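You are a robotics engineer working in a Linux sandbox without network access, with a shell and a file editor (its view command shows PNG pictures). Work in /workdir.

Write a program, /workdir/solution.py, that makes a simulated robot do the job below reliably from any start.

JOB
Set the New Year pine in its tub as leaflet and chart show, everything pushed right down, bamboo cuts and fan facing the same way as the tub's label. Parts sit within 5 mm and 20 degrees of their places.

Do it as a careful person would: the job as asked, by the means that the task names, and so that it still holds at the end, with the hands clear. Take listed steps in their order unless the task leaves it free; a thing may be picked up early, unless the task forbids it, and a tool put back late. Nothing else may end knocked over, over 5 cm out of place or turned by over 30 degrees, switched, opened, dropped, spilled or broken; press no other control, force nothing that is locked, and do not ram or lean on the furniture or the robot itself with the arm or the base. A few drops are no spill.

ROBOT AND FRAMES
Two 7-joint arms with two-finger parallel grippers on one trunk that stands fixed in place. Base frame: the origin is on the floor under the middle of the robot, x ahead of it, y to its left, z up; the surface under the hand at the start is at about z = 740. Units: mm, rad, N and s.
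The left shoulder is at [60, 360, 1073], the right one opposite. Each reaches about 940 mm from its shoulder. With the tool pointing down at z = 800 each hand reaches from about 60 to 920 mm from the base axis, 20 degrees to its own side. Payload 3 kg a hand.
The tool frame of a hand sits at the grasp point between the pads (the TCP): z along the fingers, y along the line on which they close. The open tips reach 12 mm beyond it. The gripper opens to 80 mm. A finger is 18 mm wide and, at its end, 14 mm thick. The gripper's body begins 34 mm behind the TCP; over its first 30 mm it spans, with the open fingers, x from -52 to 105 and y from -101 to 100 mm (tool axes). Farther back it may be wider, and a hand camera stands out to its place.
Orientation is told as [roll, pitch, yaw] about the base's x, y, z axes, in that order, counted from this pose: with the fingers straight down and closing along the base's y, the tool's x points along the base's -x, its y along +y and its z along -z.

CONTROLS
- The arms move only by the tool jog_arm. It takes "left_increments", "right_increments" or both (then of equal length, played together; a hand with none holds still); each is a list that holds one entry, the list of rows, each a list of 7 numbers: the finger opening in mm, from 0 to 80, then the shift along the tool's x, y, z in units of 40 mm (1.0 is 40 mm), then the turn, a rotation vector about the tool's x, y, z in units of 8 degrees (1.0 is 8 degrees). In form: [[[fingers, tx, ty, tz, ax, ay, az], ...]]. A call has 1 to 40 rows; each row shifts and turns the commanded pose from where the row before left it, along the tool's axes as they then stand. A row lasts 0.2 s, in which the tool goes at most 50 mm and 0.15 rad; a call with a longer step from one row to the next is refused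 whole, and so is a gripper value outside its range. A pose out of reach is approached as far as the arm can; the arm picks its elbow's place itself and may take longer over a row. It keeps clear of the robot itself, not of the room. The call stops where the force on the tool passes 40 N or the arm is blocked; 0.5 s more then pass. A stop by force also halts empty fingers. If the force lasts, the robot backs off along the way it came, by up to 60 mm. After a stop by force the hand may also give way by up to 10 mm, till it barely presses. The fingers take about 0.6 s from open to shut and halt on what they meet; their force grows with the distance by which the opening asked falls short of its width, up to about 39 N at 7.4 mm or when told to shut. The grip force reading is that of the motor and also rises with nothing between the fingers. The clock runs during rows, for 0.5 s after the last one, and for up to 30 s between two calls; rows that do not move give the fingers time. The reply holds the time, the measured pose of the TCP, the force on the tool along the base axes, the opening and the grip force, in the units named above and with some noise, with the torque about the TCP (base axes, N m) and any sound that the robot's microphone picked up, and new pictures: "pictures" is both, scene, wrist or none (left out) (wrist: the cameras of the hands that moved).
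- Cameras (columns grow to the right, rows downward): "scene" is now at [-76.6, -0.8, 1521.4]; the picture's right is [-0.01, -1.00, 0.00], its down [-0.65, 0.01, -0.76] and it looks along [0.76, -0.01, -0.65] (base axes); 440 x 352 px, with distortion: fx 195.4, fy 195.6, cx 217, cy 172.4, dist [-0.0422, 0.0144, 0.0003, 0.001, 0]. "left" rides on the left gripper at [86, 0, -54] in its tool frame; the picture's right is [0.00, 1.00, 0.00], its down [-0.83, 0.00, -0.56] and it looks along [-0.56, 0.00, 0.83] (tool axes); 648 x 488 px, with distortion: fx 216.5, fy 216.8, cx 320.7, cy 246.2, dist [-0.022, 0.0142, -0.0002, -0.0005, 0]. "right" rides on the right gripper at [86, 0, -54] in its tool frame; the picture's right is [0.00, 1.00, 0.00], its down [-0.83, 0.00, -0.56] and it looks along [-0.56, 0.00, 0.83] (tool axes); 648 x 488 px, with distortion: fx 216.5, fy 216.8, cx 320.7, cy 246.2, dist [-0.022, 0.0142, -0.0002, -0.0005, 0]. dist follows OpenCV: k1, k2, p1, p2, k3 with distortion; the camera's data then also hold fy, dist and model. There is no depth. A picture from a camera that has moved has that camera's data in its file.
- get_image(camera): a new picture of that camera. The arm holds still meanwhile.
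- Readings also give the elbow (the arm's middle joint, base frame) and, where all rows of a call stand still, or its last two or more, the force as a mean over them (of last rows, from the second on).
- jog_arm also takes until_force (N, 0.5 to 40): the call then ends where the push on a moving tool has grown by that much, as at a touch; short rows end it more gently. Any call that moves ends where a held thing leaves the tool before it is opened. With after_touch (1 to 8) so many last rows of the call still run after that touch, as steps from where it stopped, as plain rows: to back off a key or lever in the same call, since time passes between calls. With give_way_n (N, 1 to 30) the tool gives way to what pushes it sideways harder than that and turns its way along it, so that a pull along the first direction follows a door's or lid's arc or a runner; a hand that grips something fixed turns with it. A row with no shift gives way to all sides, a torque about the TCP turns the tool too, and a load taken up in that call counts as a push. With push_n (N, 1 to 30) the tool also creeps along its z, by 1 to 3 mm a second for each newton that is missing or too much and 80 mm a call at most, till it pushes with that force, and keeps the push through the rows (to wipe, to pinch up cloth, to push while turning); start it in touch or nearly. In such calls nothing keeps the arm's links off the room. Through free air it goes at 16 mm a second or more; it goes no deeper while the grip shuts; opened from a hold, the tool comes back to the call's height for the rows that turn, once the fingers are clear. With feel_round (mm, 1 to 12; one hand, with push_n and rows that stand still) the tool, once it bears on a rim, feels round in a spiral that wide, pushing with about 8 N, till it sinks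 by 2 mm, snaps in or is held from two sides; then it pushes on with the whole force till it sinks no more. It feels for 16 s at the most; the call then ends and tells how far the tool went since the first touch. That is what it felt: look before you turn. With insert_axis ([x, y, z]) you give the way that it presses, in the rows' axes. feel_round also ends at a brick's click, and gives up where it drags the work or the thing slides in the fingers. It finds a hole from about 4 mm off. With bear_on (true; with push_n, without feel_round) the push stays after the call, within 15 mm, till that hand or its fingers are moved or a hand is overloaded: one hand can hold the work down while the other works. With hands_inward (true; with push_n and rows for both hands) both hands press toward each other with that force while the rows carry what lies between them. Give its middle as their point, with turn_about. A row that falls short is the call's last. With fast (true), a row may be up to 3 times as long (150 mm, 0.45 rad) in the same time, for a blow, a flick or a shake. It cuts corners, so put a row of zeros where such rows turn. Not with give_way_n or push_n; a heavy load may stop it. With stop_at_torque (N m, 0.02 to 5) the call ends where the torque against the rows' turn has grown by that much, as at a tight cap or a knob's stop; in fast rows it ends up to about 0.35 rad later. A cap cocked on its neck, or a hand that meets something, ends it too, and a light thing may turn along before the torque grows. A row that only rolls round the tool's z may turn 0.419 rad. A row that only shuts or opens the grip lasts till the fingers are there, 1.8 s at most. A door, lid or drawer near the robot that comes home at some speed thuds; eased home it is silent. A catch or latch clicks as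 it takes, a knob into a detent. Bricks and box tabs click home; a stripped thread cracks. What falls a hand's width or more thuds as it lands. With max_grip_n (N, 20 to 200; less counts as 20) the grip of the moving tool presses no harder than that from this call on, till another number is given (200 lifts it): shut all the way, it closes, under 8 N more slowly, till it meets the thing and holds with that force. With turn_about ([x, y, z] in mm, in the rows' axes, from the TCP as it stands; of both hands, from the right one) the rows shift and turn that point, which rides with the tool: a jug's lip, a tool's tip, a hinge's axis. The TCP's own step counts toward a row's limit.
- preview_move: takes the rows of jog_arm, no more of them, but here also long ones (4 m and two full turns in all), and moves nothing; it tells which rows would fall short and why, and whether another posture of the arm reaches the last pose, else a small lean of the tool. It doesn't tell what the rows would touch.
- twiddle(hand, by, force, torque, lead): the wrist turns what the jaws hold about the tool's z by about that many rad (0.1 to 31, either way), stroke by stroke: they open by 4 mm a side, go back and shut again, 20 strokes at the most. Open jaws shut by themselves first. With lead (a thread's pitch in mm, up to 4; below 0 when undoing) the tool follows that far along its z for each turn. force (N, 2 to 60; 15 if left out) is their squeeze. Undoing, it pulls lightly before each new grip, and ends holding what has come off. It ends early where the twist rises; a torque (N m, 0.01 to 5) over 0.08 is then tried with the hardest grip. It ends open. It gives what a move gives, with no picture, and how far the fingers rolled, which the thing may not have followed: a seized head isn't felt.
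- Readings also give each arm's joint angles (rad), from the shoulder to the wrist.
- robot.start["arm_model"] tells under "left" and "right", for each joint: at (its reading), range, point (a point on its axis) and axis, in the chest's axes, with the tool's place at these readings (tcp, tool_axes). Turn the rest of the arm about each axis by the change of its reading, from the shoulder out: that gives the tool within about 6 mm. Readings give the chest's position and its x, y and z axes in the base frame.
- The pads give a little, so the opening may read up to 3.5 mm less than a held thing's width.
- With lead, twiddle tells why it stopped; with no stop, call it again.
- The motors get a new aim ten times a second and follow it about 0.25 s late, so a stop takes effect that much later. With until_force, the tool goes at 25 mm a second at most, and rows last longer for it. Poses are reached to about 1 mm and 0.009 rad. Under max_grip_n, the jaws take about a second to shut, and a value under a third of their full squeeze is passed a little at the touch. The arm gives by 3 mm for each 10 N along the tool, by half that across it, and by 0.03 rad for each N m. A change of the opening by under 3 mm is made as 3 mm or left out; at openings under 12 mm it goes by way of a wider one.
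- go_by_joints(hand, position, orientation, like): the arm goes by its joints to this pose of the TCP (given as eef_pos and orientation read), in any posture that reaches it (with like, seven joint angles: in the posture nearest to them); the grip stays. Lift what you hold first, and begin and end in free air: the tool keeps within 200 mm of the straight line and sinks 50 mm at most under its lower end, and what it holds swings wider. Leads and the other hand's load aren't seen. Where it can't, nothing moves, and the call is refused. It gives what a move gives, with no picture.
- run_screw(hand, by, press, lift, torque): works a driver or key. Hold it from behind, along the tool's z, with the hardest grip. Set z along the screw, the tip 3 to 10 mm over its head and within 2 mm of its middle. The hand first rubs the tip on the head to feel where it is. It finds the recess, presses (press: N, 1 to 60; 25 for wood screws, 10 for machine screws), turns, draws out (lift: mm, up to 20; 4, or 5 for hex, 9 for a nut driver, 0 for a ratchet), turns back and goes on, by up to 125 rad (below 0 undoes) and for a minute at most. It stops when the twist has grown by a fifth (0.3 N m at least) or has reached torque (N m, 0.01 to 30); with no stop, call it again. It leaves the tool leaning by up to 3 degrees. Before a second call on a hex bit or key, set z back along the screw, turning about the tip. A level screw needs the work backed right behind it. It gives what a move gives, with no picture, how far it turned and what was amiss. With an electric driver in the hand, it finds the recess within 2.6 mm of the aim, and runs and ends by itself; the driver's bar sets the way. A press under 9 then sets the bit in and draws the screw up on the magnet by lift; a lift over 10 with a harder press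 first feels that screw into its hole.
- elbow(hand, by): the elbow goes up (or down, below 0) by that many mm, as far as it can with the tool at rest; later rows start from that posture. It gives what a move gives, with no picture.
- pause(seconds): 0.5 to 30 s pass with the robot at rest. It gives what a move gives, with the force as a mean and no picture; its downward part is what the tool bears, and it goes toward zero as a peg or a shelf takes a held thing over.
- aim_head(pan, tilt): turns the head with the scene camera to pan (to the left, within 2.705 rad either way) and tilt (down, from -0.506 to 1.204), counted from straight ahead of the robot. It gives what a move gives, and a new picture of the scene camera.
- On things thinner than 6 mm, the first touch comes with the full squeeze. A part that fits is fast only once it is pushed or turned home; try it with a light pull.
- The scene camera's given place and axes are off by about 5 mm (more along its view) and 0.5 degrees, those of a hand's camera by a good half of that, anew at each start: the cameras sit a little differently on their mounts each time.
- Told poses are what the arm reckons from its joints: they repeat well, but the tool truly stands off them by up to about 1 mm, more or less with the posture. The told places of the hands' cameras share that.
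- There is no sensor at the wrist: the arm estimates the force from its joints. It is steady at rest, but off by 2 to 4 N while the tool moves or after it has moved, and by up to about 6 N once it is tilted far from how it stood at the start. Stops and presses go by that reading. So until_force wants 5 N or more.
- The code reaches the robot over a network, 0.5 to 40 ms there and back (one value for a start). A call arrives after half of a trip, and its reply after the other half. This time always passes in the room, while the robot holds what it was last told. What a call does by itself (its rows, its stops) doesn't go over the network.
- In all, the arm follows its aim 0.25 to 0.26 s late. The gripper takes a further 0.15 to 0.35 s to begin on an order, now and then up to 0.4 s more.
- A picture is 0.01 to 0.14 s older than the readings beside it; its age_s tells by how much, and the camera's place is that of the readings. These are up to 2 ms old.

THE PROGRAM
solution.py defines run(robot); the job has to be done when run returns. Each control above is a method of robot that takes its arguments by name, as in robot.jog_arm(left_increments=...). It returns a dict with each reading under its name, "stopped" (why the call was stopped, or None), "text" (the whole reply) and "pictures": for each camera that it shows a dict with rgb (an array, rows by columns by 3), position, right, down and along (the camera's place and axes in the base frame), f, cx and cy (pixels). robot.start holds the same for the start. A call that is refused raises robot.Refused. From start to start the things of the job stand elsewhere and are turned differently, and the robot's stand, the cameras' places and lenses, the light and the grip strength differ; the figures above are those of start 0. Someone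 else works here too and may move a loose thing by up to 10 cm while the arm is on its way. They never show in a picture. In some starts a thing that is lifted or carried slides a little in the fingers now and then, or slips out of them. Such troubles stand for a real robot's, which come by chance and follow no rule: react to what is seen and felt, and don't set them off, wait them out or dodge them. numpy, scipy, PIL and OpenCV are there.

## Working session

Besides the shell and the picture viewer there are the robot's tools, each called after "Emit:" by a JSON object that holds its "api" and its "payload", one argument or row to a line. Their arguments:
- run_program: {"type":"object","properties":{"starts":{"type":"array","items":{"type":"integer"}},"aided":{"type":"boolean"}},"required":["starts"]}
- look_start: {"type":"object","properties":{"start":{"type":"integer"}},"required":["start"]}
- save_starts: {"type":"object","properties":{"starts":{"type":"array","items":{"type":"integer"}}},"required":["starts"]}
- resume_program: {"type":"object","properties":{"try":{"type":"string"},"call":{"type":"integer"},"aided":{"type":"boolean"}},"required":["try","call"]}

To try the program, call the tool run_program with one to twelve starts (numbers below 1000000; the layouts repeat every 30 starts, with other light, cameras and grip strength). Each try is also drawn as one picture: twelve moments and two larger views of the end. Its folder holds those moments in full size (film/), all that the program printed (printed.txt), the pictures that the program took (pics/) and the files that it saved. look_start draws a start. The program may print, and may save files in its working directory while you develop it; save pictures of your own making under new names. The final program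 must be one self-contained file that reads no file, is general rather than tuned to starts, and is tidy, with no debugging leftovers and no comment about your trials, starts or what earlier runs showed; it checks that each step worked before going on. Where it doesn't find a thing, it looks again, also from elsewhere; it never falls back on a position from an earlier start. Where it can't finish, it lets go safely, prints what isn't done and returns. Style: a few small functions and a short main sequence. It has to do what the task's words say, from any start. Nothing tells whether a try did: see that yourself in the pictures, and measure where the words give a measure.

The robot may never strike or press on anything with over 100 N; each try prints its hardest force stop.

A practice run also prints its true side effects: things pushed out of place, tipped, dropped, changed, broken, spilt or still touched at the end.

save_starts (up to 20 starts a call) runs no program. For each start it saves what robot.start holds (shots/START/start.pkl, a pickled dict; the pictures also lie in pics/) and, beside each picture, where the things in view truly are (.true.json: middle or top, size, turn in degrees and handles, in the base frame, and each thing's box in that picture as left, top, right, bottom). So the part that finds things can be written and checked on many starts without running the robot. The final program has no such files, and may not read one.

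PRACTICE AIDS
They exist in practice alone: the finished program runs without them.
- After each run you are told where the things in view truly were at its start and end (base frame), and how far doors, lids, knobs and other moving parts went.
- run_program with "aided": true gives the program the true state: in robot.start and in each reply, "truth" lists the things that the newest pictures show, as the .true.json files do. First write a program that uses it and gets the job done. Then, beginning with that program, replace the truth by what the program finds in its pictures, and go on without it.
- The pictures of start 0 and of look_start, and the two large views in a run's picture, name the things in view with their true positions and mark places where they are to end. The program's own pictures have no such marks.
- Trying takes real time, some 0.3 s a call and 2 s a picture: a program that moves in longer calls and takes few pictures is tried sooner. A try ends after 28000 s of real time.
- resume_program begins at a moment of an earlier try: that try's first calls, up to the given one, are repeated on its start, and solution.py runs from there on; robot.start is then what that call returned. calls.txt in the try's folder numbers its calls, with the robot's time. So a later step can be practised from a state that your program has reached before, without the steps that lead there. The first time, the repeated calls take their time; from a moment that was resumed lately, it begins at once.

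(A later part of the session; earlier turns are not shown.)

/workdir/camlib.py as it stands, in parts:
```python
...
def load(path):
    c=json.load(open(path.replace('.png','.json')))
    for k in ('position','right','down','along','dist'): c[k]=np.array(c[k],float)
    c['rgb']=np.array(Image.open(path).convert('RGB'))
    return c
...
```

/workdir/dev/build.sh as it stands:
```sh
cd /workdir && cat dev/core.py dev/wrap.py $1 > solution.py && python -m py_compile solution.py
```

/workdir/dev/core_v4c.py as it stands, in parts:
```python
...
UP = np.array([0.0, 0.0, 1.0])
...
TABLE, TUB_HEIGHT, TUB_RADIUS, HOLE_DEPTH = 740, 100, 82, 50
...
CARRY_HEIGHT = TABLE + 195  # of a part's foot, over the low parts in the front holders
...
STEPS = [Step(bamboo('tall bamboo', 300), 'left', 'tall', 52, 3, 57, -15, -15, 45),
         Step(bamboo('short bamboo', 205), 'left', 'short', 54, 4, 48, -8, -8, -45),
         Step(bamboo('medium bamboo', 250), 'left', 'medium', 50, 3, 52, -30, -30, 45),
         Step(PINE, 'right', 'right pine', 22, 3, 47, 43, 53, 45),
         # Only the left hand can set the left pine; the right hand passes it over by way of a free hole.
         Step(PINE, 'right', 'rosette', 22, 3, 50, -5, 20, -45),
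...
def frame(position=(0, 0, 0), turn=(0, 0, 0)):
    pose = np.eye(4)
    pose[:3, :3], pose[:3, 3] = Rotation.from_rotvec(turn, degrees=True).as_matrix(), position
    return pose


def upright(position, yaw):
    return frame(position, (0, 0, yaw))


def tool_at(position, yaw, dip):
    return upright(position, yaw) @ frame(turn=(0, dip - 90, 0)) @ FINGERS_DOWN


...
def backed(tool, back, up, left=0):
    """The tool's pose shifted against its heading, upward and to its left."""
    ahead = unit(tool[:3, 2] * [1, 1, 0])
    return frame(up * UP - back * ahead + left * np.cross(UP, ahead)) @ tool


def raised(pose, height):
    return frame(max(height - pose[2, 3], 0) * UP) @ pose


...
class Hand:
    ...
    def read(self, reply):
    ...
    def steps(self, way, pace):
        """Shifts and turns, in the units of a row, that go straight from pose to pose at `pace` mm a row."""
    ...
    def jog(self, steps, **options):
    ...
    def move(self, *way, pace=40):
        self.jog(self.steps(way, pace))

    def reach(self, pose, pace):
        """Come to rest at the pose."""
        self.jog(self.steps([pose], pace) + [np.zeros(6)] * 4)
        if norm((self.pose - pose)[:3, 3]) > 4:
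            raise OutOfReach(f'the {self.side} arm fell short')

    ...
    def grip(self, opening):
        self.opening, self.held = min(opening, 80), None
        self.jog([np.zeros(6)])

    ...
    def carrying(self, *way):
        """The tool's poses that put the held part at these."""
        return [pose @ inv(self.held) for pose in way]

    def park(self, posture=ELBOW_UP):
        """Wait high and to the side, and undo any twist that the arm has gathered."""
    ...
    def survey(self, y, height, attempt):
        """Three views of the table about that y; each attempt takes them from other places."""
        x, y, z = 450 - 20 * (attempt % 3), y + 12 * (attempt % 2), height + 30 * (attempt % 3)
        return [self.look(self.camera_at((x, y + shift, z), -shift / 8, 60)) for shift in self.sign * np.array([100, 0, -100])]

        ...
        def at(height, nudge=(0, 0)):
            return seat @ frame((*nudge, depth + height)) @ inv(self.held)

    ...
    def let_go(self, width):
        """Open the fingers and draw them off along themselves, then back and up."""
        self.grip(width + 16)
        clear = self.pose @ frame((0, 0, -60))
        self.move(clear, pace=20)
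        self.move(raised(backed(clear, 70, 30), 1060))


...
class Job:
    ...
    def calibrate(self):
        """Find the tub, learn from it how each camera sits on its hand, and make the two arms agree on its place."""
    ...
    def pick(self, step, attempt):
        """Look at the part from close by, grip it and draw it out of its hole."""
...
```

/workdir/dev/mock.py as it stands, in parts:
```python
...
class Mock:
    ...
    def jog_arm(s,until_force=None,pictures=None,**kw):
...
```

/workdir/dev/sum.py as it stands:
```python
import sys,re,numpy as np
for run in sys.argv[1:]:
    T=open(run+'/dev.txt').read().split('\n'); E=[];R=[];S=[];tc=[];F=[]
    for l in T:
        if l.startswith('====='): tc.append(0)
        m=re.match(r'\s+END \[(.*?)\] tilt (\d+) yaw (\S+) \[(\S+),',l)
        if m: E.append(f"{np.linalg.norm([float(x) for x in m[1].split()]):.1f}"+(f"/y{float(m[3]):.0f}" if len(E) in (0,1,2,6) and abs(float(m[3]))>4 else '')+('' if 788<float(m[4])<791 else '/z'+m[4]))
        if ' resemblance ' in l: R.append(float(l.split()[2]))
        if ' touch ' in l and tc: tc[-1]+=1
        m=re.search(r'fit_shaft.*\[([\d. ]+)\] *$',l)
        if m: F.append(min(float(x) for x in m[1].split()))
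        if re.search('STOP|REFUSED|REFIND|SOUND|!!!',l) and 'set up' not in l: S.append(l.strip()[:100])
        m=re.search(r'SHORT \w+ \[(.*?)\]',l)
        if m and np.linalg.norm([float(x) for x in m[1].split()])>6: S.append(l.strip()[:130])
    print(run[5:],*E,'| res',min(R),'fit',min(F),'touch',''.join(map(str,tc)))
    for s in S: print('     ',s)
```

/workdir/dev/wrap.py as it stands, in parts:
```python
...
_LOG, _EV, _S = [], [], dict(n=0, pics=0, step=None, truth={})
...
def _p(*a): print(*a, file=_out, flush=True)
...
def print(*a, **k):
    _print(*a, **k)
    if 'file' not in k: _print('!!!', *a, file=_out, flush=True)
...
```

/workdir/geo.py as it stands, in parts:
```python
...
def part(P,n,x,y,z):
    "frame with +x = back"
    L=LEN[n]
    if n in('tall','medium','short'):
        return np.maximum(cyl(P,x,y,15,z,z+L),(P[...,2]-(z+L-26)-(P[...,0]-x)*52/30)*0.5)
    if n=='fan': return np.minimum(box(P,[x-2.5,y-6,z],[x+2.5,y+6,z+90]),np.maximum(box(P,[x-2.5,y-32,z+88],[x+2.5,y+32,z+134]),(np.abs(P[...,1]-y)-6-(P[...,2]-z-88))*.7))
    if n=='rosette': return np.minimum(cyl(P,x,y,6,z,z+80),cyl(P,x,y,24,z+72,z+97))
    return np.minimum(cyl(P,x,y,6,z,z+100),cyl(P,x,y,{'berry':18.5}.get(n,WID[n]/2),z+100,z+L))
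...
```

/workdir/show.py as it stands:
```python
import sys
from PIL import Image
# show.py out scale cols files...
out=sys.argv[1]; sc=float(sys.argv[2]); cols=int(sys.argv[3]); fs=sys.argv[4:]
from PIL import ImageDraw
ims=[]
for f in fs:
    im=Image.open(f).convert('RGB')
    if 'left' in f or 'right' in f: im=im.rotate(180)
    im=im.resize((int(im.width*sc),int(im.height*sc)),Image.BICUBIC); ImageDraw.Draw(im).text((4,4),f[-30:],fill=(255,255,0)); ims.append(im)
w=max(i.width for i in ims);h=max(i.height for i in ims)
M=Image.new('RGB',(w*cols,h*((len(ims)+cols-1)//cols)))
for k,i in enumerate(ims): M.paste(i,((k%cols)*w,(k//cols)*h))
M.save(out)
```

Emit:
{"api": "run_program", "payload": {
  "starts": [60,61,62,63,67,69,72,73,74,76,78,79],
  "aided": true
}}

```text
start 60: the program ran to its end; ended at 719 s after 338 calls; force stops 0; side effects: none; picture: runs/023_start60/film.png
truly, at the start (base frame, mm): straw tub middle [756.0, -9.0, 790.0], turned -69.0 degrees; tall bamboo middle [770.0, 360.0, 898.0], turned -90.0 degrees; medium bamboo middle [770.0, 200.0, 873.0], turned -90.0 degrees; short bamboo middle [770.0, 280.0, 850.0], turned -90.0 degrees; pine sprig middle [772.0, -199.0, 851.0], turned -90.0 degrees; pine sprig middle [770.0, -358.0, 851.0], turned -90.0 degrees; gold fan middle [629.0, 220.0, 815.0], turned -90.0 degrees; plum blossom sprig middle [770.0, -280.0, 839.0], turned -90.0 degrees; red berry sprig middle [630.0, -220.0, 829.0], turned -90.0 degrees; purple rosette middle [630.0, -320.0, 796.0], turned -90.0 degrees
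truly, at the end (base frame, mm): straw tub middle [756.0, -9.0, 790.0], turned -69.0 degrees; tall bamboo middle [799.0, 8.0, 940.0], turned -71.0 degrees; medium bamboo middle [760.0, 13.0, 915.0], turned -72.0 degrees; short bamboo middle [774.0, -22.0, 892.0], turned -67.0 degrees; pine sprig middle [797.0, -57.0, 892.0], turned -59.0 degrees; pine sprig middle [753.0, 52.0, 892.0], turned -78.0 degrees; gold fan middle [740.0, -15.0, 857.0], turned -69.0 degrees; plum blossom sprig middle [711.0, 28.0, 881.0], turned -62.0 degrees; red berry sprig middle [749.0, -69.0, 871.0], turned -58.0 degrees; purple rosette middle [704.0, -31.0, 838.0], turned -76.0 degrees
The medium bamboo needs another try: it slipped out of the fingers.
The red berry sprig needs another try: it slipped out of the fingers.
The New Year pine is set up.

start 61: the program ran to its end; ended at 745 s after 338 calls; force stops 0; side effects: none; picture: runs/023_start61/film.png
truly, at the start (base frame, mm): straw tub middle [700.0, 25.0, 790.0], turned -89.0 degrees; tall bamboo middle [770.0, 360.0, 898.0], turned -90.0 degrees; medium bamboo middle [770.0, 200.0, 873.0], turned -90.0 degrees; short bamboo middle [770.0, 280.0, 850.0], turned -90.0 degrees; pine sprig middle [772.0, -199.0, 851.0], turned -90.0 degrees; pine sprig middle [770.0, -358.0, 851.0], turned -90.0 degrees; gold fan middle [629.0, 220.0, 815.0], turned -90.0 degrees; plum blossom sprig middle [770.0, -280.0, 839.0], turned -90.0 degrees; red berry sprig middle [630.0, -220.0, 829.0], turned -90.0 degrees; purple rosette middle [630.0, -320.0, 796.0], turned -90.0 degrees
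truly, at the end (base frame, mm): straw tub middle [700.0, 25.0, 790.0], turned -89.0 degrees; tall bamboo middle [747.0, 26.0, 940.0], turned -92.0 degrees; medium bamboo middle [712.0, 44.0, 915.0], turned -88.0 degrees; short bamboo middle [713.0, 7.0, 892.0], turned -89.0 degrees; pine sprig middle [723.0, -33.0, 893.0], turned -81.0 degrees; pine sprig middle [720.0, 84.0, 892.0], turned -99.0 degrees; gold fan middle [685.0, 26.0, 857.0], turned -89.0 degrees; plum blossom sprig middle [672.0, 76.0, 881.0], turned -92.0 degrees; red berry sprig middle [675.0, -27.0, 872.0], turned -83.0 degrees; purple rosette middle [643.0, 24.0, 838.0], turned -98.0 degrees
The New Year pine is set up.

start 62: the program ran to its end; ended at 667 s after 301 calls; force stops 0; side effects: none; picture: runs/023_start62/film.png
truly, at the start (base frame, mm): straw tub middle [755.0, -22.0, 790.0], turned -121.0 degrees; tall bamboo middle [770.0, 360.0, 898.0], turned -90.0 degrees; medium bamboo middle [770.0, 200.0, 873.0], turned -90.0 degrees; short bamboo middle [770.0, 280.0, 850.0], turned -90.0 degrees; pine sprig middle [772.0, -199.0, 851.0], turned -90.0 degrees; pine sprig middle [770.0, -358.0, 851.0], turned -90.0 degrees; gold fan middle [629.0, 220.0, 815.0], turned -90.0 degrees; plum blossom sprig middle [770.0, -280.0, 839.0], turned -90.0 degrees; red berry sprig middle [630.0, -220.0, 829.0], turned -90.0 degrees; purple rosette middle [630.0, -320.0, 796.0], turned -90.0 degrees
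truly, at the end (base frame, mm): straw tub middle [755.0, -22.0, 790.0], turned -121.0 degrees; tall bamboo middle [796.0, -45.0, 940.0], turned -122.0 degrees; medium bamboo middle [776.0, -12.0, 915.0], turned -122.0 degrees; short bamboo middle [757.0, -44.0, 892.0], turned -120.0 degrees; pine sprig middle [742.0, -83.0, 892.0], turned -110.0 degrees; pine sprig middle [803.0, 18.0, 892.0], turned -117.0 degrees; gold fan middle [742.0, -14.0, 857.0], turned -120.0 degrees; plum blossom sprig middle [758.0, 36.0, 881.0], turned -115.0 degrees; red berry sprig middle [705.0, -54.0, 871.0], turned -112.0 degrees; purple rosette middle [707.0, 6.0, 838.0], turned -129.0 degrees
The New Year pine is set up.

start 63: the program ran to its end; ended at 668 s after 301 calls; force stops 0; side effects: none; picture: runs/023_start63/film.png
truly, at the start (base frame, mm): straw tub middle [739.0, -30.0, 790.0], turned -79.0 degrees; tall bamboo middle [770.0, 360.0, 898.0], turned -90.0 degrees; medium bamboo middle [770.0, 200.0, 873.0], turned -90.0 degrees; short bamboo middle [770.0, 280.0, 850.0], turned -90.0 degrees; pine sprig middle [772.0, -199.0, 851.0], turned -90.0 degrees; pine sprig middle [770.0, -358.0, 851.0], turned -90.0 degrees; gold fan middle [629.0, 220.0, 815.0], turned -90.0 degrees; plum blossom sprig middle [770.0, -280.0, 839.0], turned -90.0 degrees; red berry sprig middle [630.0, -220.0, 829.0], turned -90.0 degrees; purple rosette middle [630.0, -320.0, 796.0], turned -90.0 degrees
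truly, at the end (base frame, mm): straw tub middle [739.0, -30.0, 790.0], turned -79.0 degrees; tall bamboo middle [784.0, -21.0, 940.0], turned -80.0 degrees; medium bamboo middle [747.0, -10.0, 915.0], turned -79.0 degrees; short bamboo middle [754.0, -47.0, 892.0], turned -80.0 degrees; pine sprig middle [770.0, -84.0, 892.0], turned -70.0 degrees; pine sprig middle [748.0, 34.0, 893.0], turned -85.0 degrees; gold fan middle [722.0, -33.0, 857.0], turned -79.0 degrees; plum blossom sprig middle [701.0, 16.0, 881.0], turned -72.0 degrees; red berry sprig middle [720.0, -86.0, 871.0], turned -71.0 degrees; purple rosette middle [683.0, -40.0, 838.0], turned -89.0 degrees
The New Year pine is set up.

start 67: the program ran to its end; ended at 737 s after 339 calls; force stops 0; side effects: none; picture: runs/023_start67/film.png
truly, at the start (base frame, mm): straw tub middle [695.0, -21.0, 790.0], turned -98.0 degrees; tall bamboo middle [770.0, 360.0, 898.0], turned -90.0 degrees; medium bamboo middle [770.0, 200.0, 873.0], turned -90.0 degrees; short bamboo middle [770.0, 280.0, 850.0], turned -90.0 degrees; pine sprig middle [772.0, -198.0, 851.0], turned -90.0 degrees; pine sprig middle [770.0, -358.0, 851.0], turned -90.0 degrees; gold fan middle [629.0, 220.0, 815.0], turned -90.0 degrees; plum blossom sprig middle [770.0, -280.0, 839.0], turned -90.0 degrees; red berry sprig middle [630.0, -220.0, 829.0], turned -90.0 degrees; purple rosette middle [630.0, -320.0, 796.0], turned -90.0 degrees
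truly, at the end (base frame, mm): straw tub middle [695.0, -21.0, 790.0], turned -98.0 degrees; tall bamboo middle [740.0, -27.0, 940.0], turned -98.0 degrees; medium bamboo middle [709.0, -4.0, 915.0], turned -96.0 degrees; short bamboo middle [704.0, -41.0, 892.0], turned -96.0 degrees; pine sprig middle [705.0, -85.0, 893.0], turned -89.0 degrees; pine sprig middle [723.0, 34.0, 892.0], turned -98.0 degrees; gold fan middle [680.0, -18.0, 857.0], turned -99.0 degrees; plum blossom sprig middle [673.0, 35.0, 881.0], turned -92.0 degrees; red berry sprig middle [660.0, -69.0, 871.0], turned -90.0 degrees; purple rosette middle [639.0, -13.0, 838.0], turned -109.0 degrees
The New Year pine is set up.

start 69: the program ran to its end; ended at 669 s after 301 calls; force stops 0; side effects: none; picture: runs/023_start69/film.png
truly, at the start (base frame, mm): straw tub middle [768.0, -19.0, 790.0], turned -60.0 degrees; tall bamboo middle [770.0, 360.0, 898.0], turned -90.0 degrees; medium bamboo middle [770.0, 200.0, 873.0], turned -90.0 degrees; short bamboo middle [770.0, 280.0, 850.0], turned -90.0 degrees; pine sprig middle [772.0, -199.0, 851.0], turned -90.0 degrees; pine sprig middle [770.0, -358.0, 851.0], turned -90.0 degrees; gold fan middle [629.0, 220.0, 815.0], turned -90.0 degrees; plum blossom sprig middle [770.0, -280.0, 839.0], turned -90.0 degrees; red berry sprig middle [630.0, -220.0, 829.0], turned -90.0 degrees; purple rosette middle [630.0, -320.0, 796.0], turned -90.0 degrees
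truly, at the end (base frame, mm): straw tub middle [768.0, -19.0, 790.0], turned -60.0 degrees; tall bamboo middle [808.0, 4.0, 940.0], turned -61.0 degrees; medium bamboo middle [769.0, 2.0, 915.0], turned -63.0 degrees; short bamboo middle [788.0, -28.0, 892.0], turned -60.0 degrees; pine sprig middle [816.0, -58.0, 893.0], turned -50.0 degrees; pine sprig middle [757.0, 42.0, 892.0], turned -67.0 degrees; gold fan middle [752.0, -27.0, 857.0], turned -60.0 degrees; plum blossom sprig middle [720.0, 12.0, 882.0], turned -54.0 degrees; red berry sprig middle [769.0, -79.0, 871.0], turned -53.0 degrees; purple rosette middle [718.0, -47.0, 838.0], turned -70.0 degrees
The New Year pine is set up.

start 72: the program ran to its end; ended at 750 s after 336 calls; force stops 0; side effects: none; picture: runs/023_start72/film.png
truly, at the start (base frame, mm): straw tub middle [760.0, -3.0, 790.0], turned -96.0 degrees; tall bamboo middle [770.0, 360.0, 898.0], turned -90.0 degrees; medium bamboo middle [770.0, 200.0, 873.0], turned -90.0 degrees; short bamboo middle [770.0, 280.0, 850.0], turned -90.0 degrees; pine sprig middle [772.0, -199.0, 851.0], turned -90.0 degrees; pine sprig middle [770.0, -358.0, 851.0], turned -90.0 degrees; gold fan middle [629.0, 220.0, 815.0], turned -90.0 degrees; plum blossom sprig middle [770.0, -280.0, 839.0], turned -90.0 degrees; red berry sprig middle [630.0, -220.0, 829.0], turned -90.0 degrees; purple rosette middle [630.0, -320.0, 796.0], turned -90.0 degrees
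truly, at the end (base frame, mm): straw tub middle [760.0, -3.0, 790.0], turned -96.0 degrees; tall bamboo middle [806.0, -7.0, 940.0], turned -97.0 degrees; medium bamboo middle [774.0, 15.0, 915.0], turned -96.0 degrees; short bamboo middle [770.0, -22.0, 892.0], turned -96.0 degrees; pine sprig middle [772.0, -66.0, 893.0], turned -86.0 degrees; pine sprig middle [784.0, 56.0, 893.0], turned -103.0 degrees; gold fan middle [744.0, 0.0, 857.0], turned -96.0 degrees; plum blossom sprig middle [738.0, 52.0, 881.0], turned -88.0 degrees; red berry sprig middle [727.0, -51.0, 871.0], turned -90.0 degrees; purple rosette middle [704.0, 4.0, 838.0], turned -107.0 degrees
The New Year pine is set up.

start 73: the program ran to its end; ended at 742 s after 336 calls; force stops 0; side effects: none; picture: runs/023_start73/film.png
truly, at the start (base frame, mm): straw tub middle [717.0, -18.0, 790.0], turned -101.0 degrees; tall bamboo middle [770.0, 360.0, 898.0], turned -90.0 degrees; medium bamboo middle [770.0, 200.0, 873.0], turned -90.0 degrees; short bamboo middle [770.0, 280.0, 850.0], turned -90.0 degrees; pine sprig middle [772.0, -199.0, 851.0], turned -90.0 degrees; pine sprig middle [770.0, -358.0, 851.0], turned -90.0 degrees; gold fan middle [629.0, 220.0, 815.0], turned -90.0 degrees; plum blossom sprig middle [770.0, -280.0, 839.0], turned -90.0 degrees; red berry sprig middle [630.0, -220.0, 829.0], turned -90.0 degrees; purple rosette middle [630.0, -320.0, 796.0], turned -90.0 degrees
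truly, at the end (base frame, mm): straw tub middle [717.0, -18.0, 790.0], turned -101.0 degrees; tall bamboo middle [763.0, -26.0, 940.0], turned -102.0 degrees; medium bamboo middle [733.0, -1.0, 915.0], turned -103.0 degrees; short bamboo middle [725.0, -37.0, 892.0], turned -103.0 degrees; pine sprig middle [726.0, -79.0, 892.0], turned -92.0 degrees; pine sprig middle [748.0, 37.0, 892.0], turned -108.0 degrees; gold fan middle [701.0, -15.0, 857.0], turned -101.0 degrees; plum blossom sprig middle [700.0, 41.0, 882.0], turned -94.0 degrees; red berry sprig middle [680.0, -64.0, 871.0], turned -92.0 degrees; purple rosette middle [662.0, -8.0, 838.0], turned -112.0 degrees
The New Year pine is set up.

start 74: the program ran to its end; ended at 314 s after 172 calls; force stops 0; side effects: none; picture: runs/023_start74/film.png
truly, at the start (base frame, mm): straw tub middle [703.0, -1.0, 790.0], turned -85.0 degrees; tall bamboo middle [770.0, 360.0, 898.0], turned -90.0 degrees; medium bamboo middle [770.0, 200.0, 873.0], turned -90.0 degrees; short bamboo middle [770.0, 280.0, 850.0], turned -90.0 degrees; pine sprig middle [772.0, -199.0, 851.0], turned -90.0 degrees; pine sprig middle [770.0, -358.0, 851.0], turned -90.0 degrees; gold fan middle [629.0, 220.0, 815.0], turned -90.0 degrees; plum blossom sprig middle [770.0, -280.0, 839.0], turned -90.0 degrees; red berry sprig middle [630.0, -220.0, 829.0], turned -90.0 degrees; purple rosette middle [630.0, -320.0, 796.0], turned -90.0 degrees
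truly, at the end (base frame, mm): straw tub middle [703.0, -1.0, 790.0], turned -85.0 degrees; tall bamboo middle [748.0, 4.0, 940.0], turned -84.0 degrees; medium bamboo middle [716.0, -18.0, 915.0], turned -127.0 degrees; short bamboo middle [662.0, -154.0, 755.0], turned -138.0 degrees; pine sprig middle [772.0, -199.0, 851.0], turned -90.0 degrees; pine sprig middle [770.0, -358.0, 851.0], turned -90.0 degrees; gold fan middle [629.0, 220.0, 815.0], turned -90.0 degrees; plum blossom sprig middle [770.0, -280.0, 839.0], turned -90.0 degrees; red berry sprig middle [630.0, -220.0, 829.0], turned -90.0 degrees; purple rosette middle [630.0, -320.0, 796.0], turned -90.0 degrees
The short bamboo needs another try: it slipped out of the fingers.
The short bamboo needs another try: it is not where it was seen.
The medium bamboo needs another try: it was not found.
The medium bamboo needs another try: it was not found.
The medium bamboo needs another try: it was not found.
The medium bamboo needs another try: it was not found.
The medium bamboo needs another try: it was not found.
Stopped: no try with the medium bamboo worked. Not planted: medium bamboo, pine sprig, gold fan, purple rosette, red berry sprig, plum blossom sprig.

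start 76: the program ran to its end; ended at 656 s after 301 calls; force stops 0; side effects: none; picture: runs/023_start76/film.png
truly, at the start (base frame, mm): straw tub middle [705.0, 13.0, 790.0], turned -77.0 degrees; tall bamboo middle [770.0, 360.0, 898.0], turned -90.0 degrees; medium bamboo middle [770.0, 200.0, 873.0], turned -90.0 degrees; short bamboo middle [770.0, 280.0, 850.0], turned -90.0 degrees; pine sprig middle [772.0, -199.0, 851.0], turned -90.0 degrees; pine sprig middle [770.0, -358.0, 851.0], turned -90.0 degrees; gold fan middle [629.0, 220.0, 815.0], turned -90.0 degrees; plum blossom sprig middle [770.0, -280.0, 839.0], turned -90.0 degrees; red berry sprig middle [630.0, -220.0, 829.0], turned -90.0 degrees; purple rosette middle [630.0, -320.0, 796.0], turned -90.0 degrees
truly, at the end (base frame, mm): straw tub middle [705.0, 13.0, 790.0], turned -77.0 degrees; tall bamboo middle [750.0, 23.0, 940.0], turned -80.0 degrees; medium bamboo middle [713.0, 34.0, 915.0], turned -74.0 degrees; short bamboo middle [721.0, -2.0, 892.0], turned -75.0 degrees; pine sprig middle [737.0, -41.0, 892.0], turned -67.0 degrees; pine sprig middle [712.0, 76.0, 892.0], turned -87.0 degrees; gold fan middle [688.0, 10.0, 857.0], turned -77.0 degrees; plum blossom sprig middle [665.0, 56.0, 882.0], turned -71.0 degrees; red berry sprig middle [689.0, -45.0, 871.0], turned -69.0 degrees; purple rosette middle [650.0, 1.0, 838.0], turned -85.0 degrees
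The New Year pine is set up.

start 78: the program ran to its end; ended at 742 s after 336 calls; force stops 0; side effects: none; picture: runs/023_start78/film.png
truly, at the start (base frame, mm): straw tub middle [725.0, 38.0, 790.0], turned -94.0 degrees; tall bamboo middle [770.0, 360.0, 898.0], turned -90.0 degrees; medium bamboo middle [770.0, 200.0, 873.0], turned -90.0 degrees; short bamboo middle [770.0, 280.0, 850.0], turned -90.0 degrees; pine sprig middle [772.0, -199.0, 851.0], turned -90.0 degrees; pine sprig middle [770.0, -358.0, 851.0], turned -90.0 degrees; gold fan middle [629.0, 220.0, 815.0], turned -90.0 degrees; plum blossom sprig middle [770.0, -280.0, 839.0], turned -90.0 degrees; red berry sprig middle [630.0, -220.0, 829.0], turned -90.0 degrees; purple rosette middle [630.0, -320.0, 796.0], turned -90.0 degrees
truly, at the end (base frame, mm): straw tub middle [725.0, 38.0, 790.0], turned -94.0 degrees; tall bamboo middle [771.0, 35.0, 940.0], turned -93.0 degrees; medium bamboo middle [738.0, 56.0, 915.0], turned -95.0 degrees; short bamboo middle [737.0, 19.0, 892.0], turned -94.0 degrees; pine sprig middle [742.0, -23.0, 892.0], turned -86.0 degrees; pine sprig middle [751.0, 94.0, 893.0], turned -102.0 degrees; gold fan middle [709.0, 39.0, 857.0], turned -95.0 degrees; plum blossom sprig middle [701.0, 92.0, 881.0], turned -86.0 degrees; red berry sprig middle [694.0, -13.0, 871.0], turned -86.0 degrees; purple rosette middle [670.0, 42.0, 838.0], turned -101.0 degrees
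The New Year pine is set up.

start 79: the program ran to its end; ended at 668 s after 301 calls; force stops 0; side effects: none; picture: runs/023_start79/film.png
truly, at the start (base frame, mm): straw tub middle [721.0, 15.0, 790.0], turned -116.0 degrees; tall bamboo middle [770.0, 360.0, 898.0], turned -90.0 degrees; medium bamboo middle [770.0, 200.0, 873.0], turned -90.0 degrees; short bamboo middle [770.0, 280.0, 850.0], turned -90.0 degrees; pine sprig middle [772.0, -199.0, 851.0], turned -90.0 degrees; pine sprig middle [770.0, -358.0, 851.0], turned -90.0 degrees; gold fan middle [629.0, 220.0, 815.0], turned -90.0 degrees; plum blossom sprig middle [770.0, -280.0, 839.0], turned -90.0 degrees; red berry sprig middle [630.0, -220.0, 829.0], turned -90.0 degrees; purple rosette middle [630.0, -320.0, 796.0], turned -90.0 degrees
truly, at the end (base frame, mm): straw tub middle [721.0, 15.0, 790.0], turned -116.0 degrees; tall bamboo middle [762.0, -6.0, 940.0], turned -118.0 degrees; medium bamboo middle [739.0, 26.0, 915.0], turned -115.0 degrees; short bamboo middle [723.0, -7.0, 892.0], turned -117.0 degrees; pine sprig middle [712.0, -46.0, 892.0], turned -107.0 degrees; pine sprig middle [765.0, 58.0, 892.0], turned -112.0 degrees; gold fan middle [707.0, 21.0, 857.0], turned -116.0 degrees; plum blossom sprig middle [718.0, 73.0, 881.0], turned -114.0 degrees; red berry sprig middle [673.0, -19.0, 871.0], turned -108.0 degrees; purple rosette middle [670.0, 40.0, 838.0], turned -126.0 degrees
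The New Year pine is set up.
```

```bash
cd /workdir && python dev/sum.py runs/023_*; df -h /workdir | tail -1
```

```text
023_start60 0.5 0.5 0.7 1.3 3.0 1.4 1.1 2.0 0.8 1.6 | res 0.4 fit 0.68 touch 1111111211
      88 STOP stopped in row 3 (left hand): the held thing left the tool; the commanded pose is now the  [
      !!! The medium bamboo needs another try: it slipped out of the fingers.
      275 STOP stopped in row 3 (right hand): the held thing left the tool; the commanded pose is now the 
      !!! The red berry sprig needs another try: it slipped out of the fingers.
023_start61 1.0 0.9 0.4 2.1 2.3 1.2 1.6 1.1 2.2 1.1 | res 0.08 fit 0.51 touch 1211112211
      129 refind_tub REFIND
      164 refind_tub REFIND
      256 refind_tub REFIND
      292 refind_tub REFIND
      327 refind_tub REFIND
023_start62 1.7 1.3 1.2 0.6 4.0 0.7 0.7 1.0 2.1 1.1 | res 0.4 fit 0.73 touch 1111111111
023_start63 0.3 1.3 0.5 0.5 1.3 2.4 1.3 1.3 1.6 0.8 | res 0.44 fit 0.62 touch 1111111111
023_start67 0.7 0.6 0.6 3.2 1.1 0.8 1.1 0.8 0.6 1.7 | res 0.06 fit 0.68 touch 1111112111
      129 refind_tub REFIND
      164 refind_tub REFIND
      258 refind_tub REFIND
      293 refind_tub REFIND
      328 refind_tub REFIND
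023_start69 0.2 1.2 1.0 2.5 1.9 1.3 2.1 1.6 1.3 2.3 | res 0.43 fit 0.7 touch 1111111111
023_start72 0.8 0.8 0.9 2.9 1.4 3.2 0.3 1.3 1.0 0.7 | res 0.05 fit 0.79 touch 1111111111
      129 refind_tub REFIND
      164 refind_tub REFIND
      255 refind_tub REFIND
      290 refind_tub REFIND
      325 refind_tub REFIND
023_start73 1.2 1.6 1.3 1.1 1.4 1.0 0.3 0.9 0.7 2.7 | res 0.08 fit 0.68 touch 1111111111
      129 refind_tub REFIND
      164 refind_tub REFIND
      255 refind_tub REFIND
      290 refind_tub REFIND
      325 refind_tub REFIND
023_start74 1.3 200.7/y-53/z734.0 | res 0.13 fit 0.07 touch 120
      67 STOP stopped in row 9 (left hand): the held thing left the tool; the commanded pose is now the  [
      67 SOUND heard: thud
      !!! The short bamboo needs another try: it slipped out of the fingers.
      !!! The short bamboo needs another try: it is not where it was seen.
      !!! The medium bamboo needs another try: it was not found.
      !!! The medium bamboo needs another try: it was not found.
      !!! The medium bamboo needs another try: it was not found.
      !!! The medium bamboo needs another try: it was not found.
      !!! The medium bamboo needs another try: it was not found.
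      !!! Stopped: no try with the medium bamboo worked. Not planted: medium bamboo, pine sprig, gold fan,
023_start76 0.4 0.6 0.5 0.6 0.8 1.4 1.5 0.9 1.2 1.8 | res 0.41 fit 0.78 touch 1111111111
023_start78 0.2 1.4 0.5 1.5 1.3 2.5 0.1 1.0 2.0 0.6 | res 0.07 fit 0.69 touch 1111111111
      129 refind_tub REFIND
      164 refind_tub REFIND
      255 refind_tub REFIND
      290 refind_tub REFIND
      325 refind_tub REFIND
023_start79 0.9 0.9 1.0 0.9 2.8 1.4 1.1 0.9 0.7 1.3 | res 0.39 fit 0.77 touch 1111111111
/dev/vda        252G  4.1G   78G   6% /
```

```bash
cd /workdir
cat > dev/x5.py <<'E'
def _run(robot):
    job = Job(robot); job.calibrate(); rng = np.random.default_rng(int(job.tub[0, 3] * 1000))
    for k in (1, 2, 0, 6, 3, 4, 9, 8, 7):
        step = STEPS[k]; hand = job.hands[step.side]
        try:
            job.pick(step, 0)
            pace = rng.choice([40, 16]); spot = np.array([545, 150 * hand.sign, TABLE + 30]); lean = frame(turn=(0, 60 - step.dip, 0)) @ upright((0, 0, 0), -step.pick)
            high, over = raised(hand.pose @ hand.held, CARRY_HEIGHT), frame(spot + 125 * UP) @ lean
            rows = hand.steps(hand.carrying(high, raised(over, CARRY_HEIGHT)), pace); held, hand.held = hand.held, None
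            cut = int(rng.uniform(0.15, 0.9) * len(rows)); R = [[0. if j < cut else step.part.width + 10., *map(float, r)] for j, r in enumerate(rows)]
            hand.opening = step.part.width + 10; hand.read(robot.jog_arm(**{hand.side + '_increments': [R[:min(cut + 4, 40)]]})); at = (hand.pose @ held)[:3, 3]
            hand.park(); robot.pause(seconds=3); _S['truth'].pop(step.part.name, None); r = robot.get_image(camera='scene')
            _p('DROP', step.part.name, pace, at.round(), [(t['centre'], t['tilt'], t['yaw']) for t in r['truth'] if t['name'] == step.part.name])
        except Setback as e:
            _p('DROP', step.part.name, 'setback', e); hand.held = None; hand.let_go(40); hand.park()
    for h in job.hands.values(): h.survey(200 * h.sign, 1100, 0); h.park()
E
sh dev/build.sh dev/x5.py
```

```text
(no output)
```

Emit:
{"api": "run_program", "payload": {
  "starts": [90,91,92,93],
  "aided": true
}}

```text
start 90: the program ran to its end; ended at 348 s after 178 calls; force stops 0; side effects: kd plum on the floor; kd berry on the floor; kd cabbage on the floor; kd tall was dropped, not set down; kd short was dropped, not set down; picture: runs/024_start90/film.png
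truly, at the start (base frame, mm): straw tub middle [756.0, -9.0, 790.0], turned -69.0 degrees; tall bamboo middle [770.0, 360.0, 898.0], turned -90.0 degrees; medium bamboo middle [770.0, 200.0, 873.0], turned -90.0 degrees; short bamboo middle [770.0, 280.0, 850.0], turned -90.0 degrees; pine sprig middle [772.0, -199.0, 851.0], turned -90.0 degrees; pine sprig middle [770.0, -358.0, 851.0], turned -90.0 degrees; gold fan middle [629.0, 220.0, 815.0], turned -90.0 degrees; plum blossom sprig middle [770.0, -280.0, 839.0], turned -90.0 degrees; red berry sprig middle [630.0, -220.0, 829.0], turned -90.0 degrees; purple rosette middle [630.0, -320.0, 796.0], turned -90.0 degrees
truly, at the end (base frame, mm): straw tub middle [756.0, -9.0, 790.0], turned -69.0 degrees; tall bamboo middle [678.0, 229.0, 773.0], turned -6.0 degrees; medium bamboo middle [770.0, 200.0, 873.0], turned -97.0 degrees; short bamboo middle [647.0, 313.0, 755.0], turned 59.0 degrees; pine sprig middle [943.0, -39.0, 759.0], turned -15.0 degrees; pine sprig middle [682.0, -307.0, 760.0], turned -13.0 degrees; gold fan middle [664.0, 109.0, 759.0], turned 103.0 degrees

start 91: the program ran to its end; ended at 340 s after 176 calls; force stops 0; side effects: kd tall on the floor; kd medium on the floor; kd cabbage on the floor; picture: runs/024_start91/film.png
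truly, at the start (base frame, mm): straw tub middle [700.0, 25.0, 790.0], turned -89.0 degrees; tall bamboo middle [770.0, 360.0, 898.0], turned -90.0 degrees; medium bamboo middle [770.0, 200.0, 873.0], turned -90.0 degrees; short bamboo middle [770.0, 280.0, 850.0], turned -90.0 degrees; pine sprig middle [772.0, -199.0, 851.0], turned -90.0 degrees; pine sprig middle [770.0, -358.0, 851.0], turned -90.0 degrees; gold fan middle [629.0, 220.0, 815.0], turned -90.0 degrees; plum blossom sprig middle [770.0, -280.0, 839.0], turned -90.0 degrees; red berry sprig middle [630.0, -220.0, 829.0], turned -90.0 degrees; purple rosette middle [630.0, -320.0, 796.0], turned -90.0 degrees
truly, at the end (base frame, mm): straw tub middle [700.0, 25.0, 790.0], turned -89.0 degrees; tall bamboo middle [590.0, 346.0, 15.0], turned 134.0 degrees; medium bamboo middle [343.0, -75.0, 15.0], turned -40.0 degrees; short bamboo middle [770.0, 279.0, 850.0], turned -79.0 degrees; pine sprig middle [606.0, -119.0, 760.0], turned -102.0 degrees; pine sprig middle [774.0, -365.0, 850.0], turned -114.0 degrees; gold fan middle [629.0, 218.0, 815.0], turned -91.0 degrees; plum blossom sprig middle [770.0, -280.0, 839.0], turned -90.0 degrees; red berry sprig middle [633.0, -217.0, 829.0], turned -117.0 degrees

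start 92: the program ran to its end; ended at 353 s after 178 calls; force stops 0; side effects: kd medium on the floor; kd cabbage on the floor; kd short was dropped, not set down; kd medium was dropped, not set down; kd tall was dropped, not set down; picture: runs/024_start92/film.png
truly, at the start (base frame, mm): straw tub middle [755.0, -22.0, 790.0], turned -121.0 degrees; tall bamboo middle [770.0, 360.0, 898.0], turned -90.0 degrees; medium bamboo middle [770.0, 200.0, 873.0], turned -90.0 degrees; short bamboo middle [770.0, 280.0, 850.0], turned -90.0 degrees; pine sprig middle [772.0, -199.0, 851.0], turned -90.0 degrees; pine sprig middle [770.0, -358.0, 851.0], turned -90.0 degrees; gold fan middle [629.0, 220.0, 815.0], turned -90.0 degrees; plum blossom sprig middle [770.0, -280.0, 839.0], turned -90.0 degrees; red berry sprig middle [630.0, -220.0, 829.0], turned -90.0 degrees; purple rosette middle [630.0, -320.0, 796.0], turned -90.0 degrees
truly, at the end (base frame, mm): straw tub middle [755.0, -22.0, 790.0], turned -121.0 degrees; tall bamboo middle [566.0, 287.0, 763.0], turned 55.0 degrees; short bamboo middle [685.0, 358.0, 755.0], turned 11.0 degrees; pine sprig middle [740.0, -125.0, 759.0], turned -104.0 degrees; pine sprig middle [687.0, -413.0, 760.0], turned 176.0 degrees; gold fan middle [593.0, 134.0, 742.0], turned -99.0 degrees; plum blossom sprig middle [720.0, -231.0, 758.0], turned -176.0 degrees; red berry sprig middle [634.0, -216.0, 829.0], turned -105.0 degrees; purple rosette middle [541.0, -178.0, 16.0], turned -96.0 degrees

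start 93: the program ran to its end; ended at 348 s after 178 calls; force stops 0; side effects: kd cabbage on the floor; kd medium was dropped, not set down; kd tall was dropped, not set down; kd short was dropped, not set down; picture: runs/024_start93/film.png
truly, at the start (base frame, mm): straw tub middle [739.0, -30.0, 790.0], turned -79.0 degrees; tall bamboo middle [770.0, 360.0, 898.0], turned -90.0 degrees; medium bamboo middle [770.0, 200.0, 873.0], turned -90.0 degrees; short bamboo middle [770.0, 280.0, 850.0], turned -90.0 degrees; pine sprig middle [772.0, -199.0, 851.0], turned -90.0 degrees; pine sprig middle [770.0, -358.0, 851.0], turned -90.0 degrees; gold fan middle [629.0, 220.0, 815.0], turned -90.0 degrees; plum blossom sprig middle [770.0, -280.0, 839.0], turned -90.0 degrees; red berry sprig middle [630.0, -220.0, 829.0], turned -90.0 degrees; purple rosette middle [630.0, -320.0, 796.0], turned -90.0 degrees
truly, at the end (base frame, mm): straw tub middle [739.0, -30.0, 790.0], turned -79.0 degrees; tall bamboo middle [823.0, 273.0, 793.0], turned -76.0 degrees; medium bamboo middle [756.0, 201.0, 910.0], turned -89.0 degrees; short bamboo middle [720.0, 78.0, 755.0], turned -100.0 degrees; pine sprig middle [775.0, -205.0, 850.0], turned -165.0 degrees; pine sprig middle [774.0, -357.0, 850.0], turned -91.0 degrees; gold fan middle [673.0, 181.0, 778.0], turned -118.0 degrees; plum blossom sprig middle [693.0, -229.0, 758.0], turned 19.0 degrees; red berry sprig middle [557.0, -178.0, 759.0], turned -169.0 degrees
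```

```bash
cd /workdir && grep -h DROP runs/024_*/dev.txt | cut -c6-190; python show.py v.png 0.7 2 $(for s in 90 91 92 93; do ls runs/024_start$s/pics/*_left.png | tail -n 1; ls runs/024_start$s/pics/*_right.png | tail -n 1; done)
```

```text
short bamboo 40 [583. 172. 934.] [([647.0, 313.0, 755.0], 90, 59.0)]
medium bamboo 16 [771. 200. 935.] [([770.0, 200.0, 873.0], 0, -95.0)]
tall bamboo 40 [685. 282. 935.] [([678.0, 229.0, 773.0], 100, -6.0)]
gold fan 40 [545. 150. 935.] [([664.0, 109.0, 759.0], 78, 103.0)]
pine sprig 40 [ 610. -168.  935.] [([943.0, -39.0, 759.0], 90, -15.0), ([770.0, -358.0, 851.0], 1, -90.0)]
pine sprig 40 [ 601. -203.  935.] [([943.0, -39.0, 759.0], 90, -15.0), ([682.0, -307.0, 760.0], 90, -13.0)]
plum blossom sprig 40 [ 546. -150.  934.] [([214.0, -129.0, 17.0], 90, -27.0)]
red berry sprig 16 [ 590. -186.  936.] [([-239.0, 461.0, 19.0], 92, -13.0)]
purple rosette 40 [ 562. -184.  936.] [([133.0, -251.0, 16.0], 76, 48.0)]
short bamboo setback it slipped out of the fingers
medium bamboo 40 [545. 151. 936.] [([541.0, 154.0, 865.0], 0, -62.0)]
tall bamboo 40 [546. 150. 935.] [([590.0, 346.0, 15.0], 90, 134.0)]
gold fan setback it slipped out of the fingers
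pine sprig 40 [ 578. -161.  936.] [([606.0, -119.0, 760.0], 90, -102.0), ([770.0, -358.0, 851.0], 1, -90.0)]
pine sprig 16 [ 745. -337.  935.] [([606.0, -119.0, 760.0], 90, -102.0), ([771.0, -364.0, 850.0], 3, -115.0)]
plum blossom sprig setback the right arm fell short
red berry sprig 16 [ 629. -221.  877.] [([627.0, -219.0, 830.0], 3, -118.0)]
purple rosette 16 [ 567. -194.  936.] [([-135.0, -495.0, 16.0], 76, -67.0)]
short bamboo 40 [582. 173. 935.] [([685.0, 358.0, 755.0], 90, 11.0)]
medium bamboo 40 [545. 150. 935.] [([102.0, 222.0, 15.0], 90, 67.0)]
tall bamboo 16 [701. 295. 935.] [([566.0, 287.0, 763.0], 100, 55.0)]
gold fan 16 [587. 185. 933.] [([593.0, 134.0, 742.0], 90, -99.0)]
pine sprig 16 [ 658. -178.  935.] [([731.0, -134.0, 760.0], 90, -102.0), ([770.0, -358.0, 851.0], 1, -90.0)]
pine sprig 16 [ 584. -186.  935.] [([731.0, -134.0, 760.0], 90, -102.0), ([680.0, -413.0, 760.0], 90, 175.0)]
plum blossom sprig 40 [ 620. -194.  934.] [([720.0, -231.0, 758.0], 90, -176.0)]
red berry sprig 40 [ 573. -172.  936.] [([634.0, -216.0, 829.0], 5, -105.0)]
purple rosette 16 [ 602. -270.  936.] [([541.0, -178.0, 16.0], 76, -96.0)]
short bamboo 40 [545. 149. 936.] [([720.0, 78.0, 755.0], 90, -100.0)]
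medium bamboo 40 [659. 178. 934.] [([756.0, 201.0, 910.0], 0, -89.0)]
tall bamboo 40 [575. 176. 933.] [([821.0, 274.0, 794.0], 106, -71.0)]
gold fan 40 [601. 196. 933.] [([673.0, 181.0, 778.0], 123, -118.0)]
pine sprig 16 [ 771. -200.  905.] [([769.0, -198.0, 851.0], 1, -152.0), ([770.0, -358.0, 851.0], 1, -90.0)]
pine sprig 40 [ 724. -191.  935.] [([770.0, -205.0, 850.0], 4, -165.0), ([770.0, -358.0, 851.0], 1, -90.0)]
plum blossom sprig 40 [ 582. -171.  935.] [([693.0, -229.0, 758.0], 90, 19.0)]
red berry sprig 40 [ 545. -151.  935.] [([560.0, -174.0, 759.0], 92, -164.0)]
purple rosette 16 [ 565. -193.  936.] [([267.0, -97.0, 16.0], 76, 3.0)]
```

```bash
cd /workdir
python - <<'E'
import glob,re,numpy as np,collections
S=collections.defaultdict(list); per=collections.defaultdict(list)
for f in sorted(glob.glob('runs/0[12][0-9]_*/dev.txt')):
    name=None
    for l in open(f):
        if l.startswith('====='): name=l.split()[2]
        m=re.search(r'(pick|measure) foot off \[(.*?)\] lean \[(.*?)\] gap (\S+)',l)
        if m:
            v=np.array(m[2].split(),float)
            if m[1]=='pick': p=v
            else:
                d=v-p; S[name].append(d[2])
                if abs(d[2])>2.2 or np.hypot(*d[:2])>6: per[f[5:-8]].append(f'{name}{d.round(0).astype(int).tolist()}')
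for k,v in S.items(): print(k,len(v),np.percentile(v,[0,5,25,50,100]).round(1))
for k,v in per.items(): print(k,*v)
E
python - <<'E'
import pickle
L=pickle.load(open('/workdir/runs/023_start74/log.pkl','rb'))[0]
for e in L:
    if 64<=e['n']<=68: print(e['n'],e['clock'],e['left_eef_pos'],e['left_wrist_force'],e['left_finger_gap'],e['left_grasp_force'],[(t['centre'],t['tilt'],t['yaw']) for t in e['truth'] if t['name']=='short bamboo'])
E
```

```text
tall 35 [-1.  -0.4  0.3  0.6  2.2]
short 35 [-3.1 -1.3 -0.6 -0.2  2.8]
medium 33 [-1.2 -0.8 -0.2  0.2  2.5]
pine 96 [-16.2  -2.4  -0.9  -0.3   1.9]
gold 29 [-4.3 -3.  -0.5 -0.1  0.6]
purple 31 [-13.2  -9.   -0.9  -0.5   0.3]
red 27 [-8.1 -1.8 -0.9 -0.5  3.5]
plum 25 [-16.7  -1.2  -0.9  -0.4   0.6]
None 1 [-0.2 -0.2 -0.2 -0.2 -0.2]
013_start1 short[-2, 0, 3] medium[-1, 0, 2] gold[2, 0, -3]
015_start10 pine[0, 0, -3] pine[0, 0, -2]
019_start2 gold[0, 0, -3]
019_start5 pine[4, -1, -5] gold[1, 1, -2]
020_start31 pine[1, 0, -2] red[-3, 1, 4]
020_start48 pine[4, 0, -3] purple[-5, 0, -10] purple[-7, 0, -13] plum[0, 1, -17]
022_start36 pine[-3, 1, -16]
022_start47 red[-9, -1, -1]
023_start60 short[1, 0, -3] purple[0, 1, -4]
023_start61 red[2, -1, -8]
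023_start67 pine[0, 0, -2]
023_start73 pine[1, 0, -2]
023_start76 pine[1, 0, -3] gold[0, -1, -4] purple[-1, 0, -7]
64 140.7 [571.8, 149.7, 917.6] [-0.5, -2.0, 1.6] 28.6 42.7 [([567.0, 150.0, 871.0], 13, -82.0)]
65 142.2 [571.0, 150.7, 1043.4] [-1.0, -2.8, -0.4] 28.6 42.2 [([567.0, 151.0, 996.0], 12, -82.0)]
66 143.7 [571.0, 150.3, 1043.2] [-0.8, -2.2, -0.8] 28.6 42.6 [([567.0, 150.0, 996.0], 12, -82.0)]
67 145.9 [637.3, -61.4, 1049.7] [-0.9, -1.9, 1.0] 0.0 31.6 [([664.0, -153.0, 756.0], 90, -138.0)]
68 147.1 [638.0, -61.7, 1049.8] [-0.9, -2.3, 1.0] 53.9 0.0 [([662.0, -154.0, 755.0], 90, -138.0)]
```

```bash
cd /workdir && cat > dev/x6.py <<'E'
def _run(robot):
    job = Job(robot); job.calibrate()
    for k, x, y in ((0, 770, 360), (2, 770, 200), (7, 630, -320), (9, 770, -280)):
        step = STEPS[k]; hand, part = job.hands[step.side], step.part
        for below in ((52, 46, 40, 34, 28, 22, 16) if k < 3 else (10, 4, -2, -8) if k == 7 else (22, 12, 4, -2)):
            tool = upright((x, y, 748 + part.length - below), step.pick) @ tool_at((-step.back, 0, 0), 0, step.dip)
            hand.opening = min(80, part.width + 24)
            if below in (52, 10) or (k == 9 and below == 22): hand.move(raised(backed(tool, 90, 90), 1060), backed(tool, 45, 45))
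            hand.reach(tool, 20); hand.grip(0); g = hand.gap
            hand.move(frame((0, 0, 12)) @ tool, pace=6); r = hand.jog([np.zeros(6)] * 2, pictures='scene')
            _p('GAP', part.name, below, g, hand.gap, r[hand.side + '_grasp_force'], [(t['centre'], t['tilt'], t['yaw']) for t in r['truth'] if t['name'] == part.name])
            hand.move(tool, pace=6); hand.grip(part.width + 24)
        hand.let_go(part.width); hand.park()
E
sh dev/build.sh dev/x6.py
```

```text
(no output)
```

Emit:
{"api": "run_program", "payload": {
  "starts": [12],
  "aided": true
}}

```text
start 12: the program ran to its end; ended at 74 s after 30 calls; force stops 0; side effects: none; picture: runs/025_start12/film.png
truly, at the start (base frame, mm): straw tub middle [760.0, -3.0, 790.0], turned -96.0 degrees; tall bamboo middle [770.0, 360.0, 898.0], turned -90.0 degrees; medium bamboo middle [770.0, 200.0, 873.0], turned -90.0 degrees; short bamboo middle [770.0, 280.0, 850.0], turned -90.0 degrees; pine sprig middle [772.0, -199.0, 851.0], turned -90.0 degrees; pine sprig middle [770.0, -358.0, 851.0], turned -90.0 degrees; gold fan middle [629.0, 220.0, 815.0], turned -90.0 degrees; plum blossom sprig middle [770.0, -280.0, 839.0], turned -90.0 degrees; red berry sprig middle [630.0, -220.0, 829.0], turned -90.0 degrees; purple rosette middle [630.0, -320.0, 796.0], turned -90.0 degrees
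truly, at the end (base frame, mm): straw tub middle [760.0, -3.0, 790.0], turned -96.0 degrees; tall bamboo middle [771.0, 360.0, 898.0], turned -93.0 degrees; medium bamboo middle [770.0, 200.0, 873.0], turned -90.0 degrees; short bamboo middle [770.0, 280.0, 850.0], turned -90.0 degrees; pine sprig middle [772.0, -199.0, 851.0], turned -90.0 degrees; pine sprig middle [770.0, -358.0, 851.0], turned -90.0 degrees; gold fan middle [629.0, 220.0, 815.0], turned -90.0 degrees; plum blossom sprig middle [770.0, -280.0, 839.0], turned -90.0 degrees; red berry sprig middle [630.0, -220.0, 829.0], turned -90.0 degrees; purple rosette middle [630.0, -320.0, 796.0], turned -90.0 degrees; new year pine leaflet middle [1064.0, 215.0, 873.0], turned -88.0 degrees
Traceback (most recent call last):
  File "solution.py", line 722, in run
    try: _run(_Proxy(robot))
         ~~~~^^^^^^^^^^^^^^^
  File "solution.py", line 733, in _run
    hand.reach(tool, 20); hand.grip(0); g = hand.gap
    ~~~~~~~~~~^^^^^^^^^^
  File "solution.py", line 373, in reach
    raise OutOfReach(f'the {self.side} arm fell short')
<run_path>.OutOfReach: the left arm fell short
```

```bash
cd /workdir && grep -hE "GAP|STOP" runs/025_*/dev.txt | cut -c1-150
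```

```text
GAP tall bamboo 52 29.4 29.2 23.4 [([770.0, 359.0, 898.0], 1, -93.0)]
```

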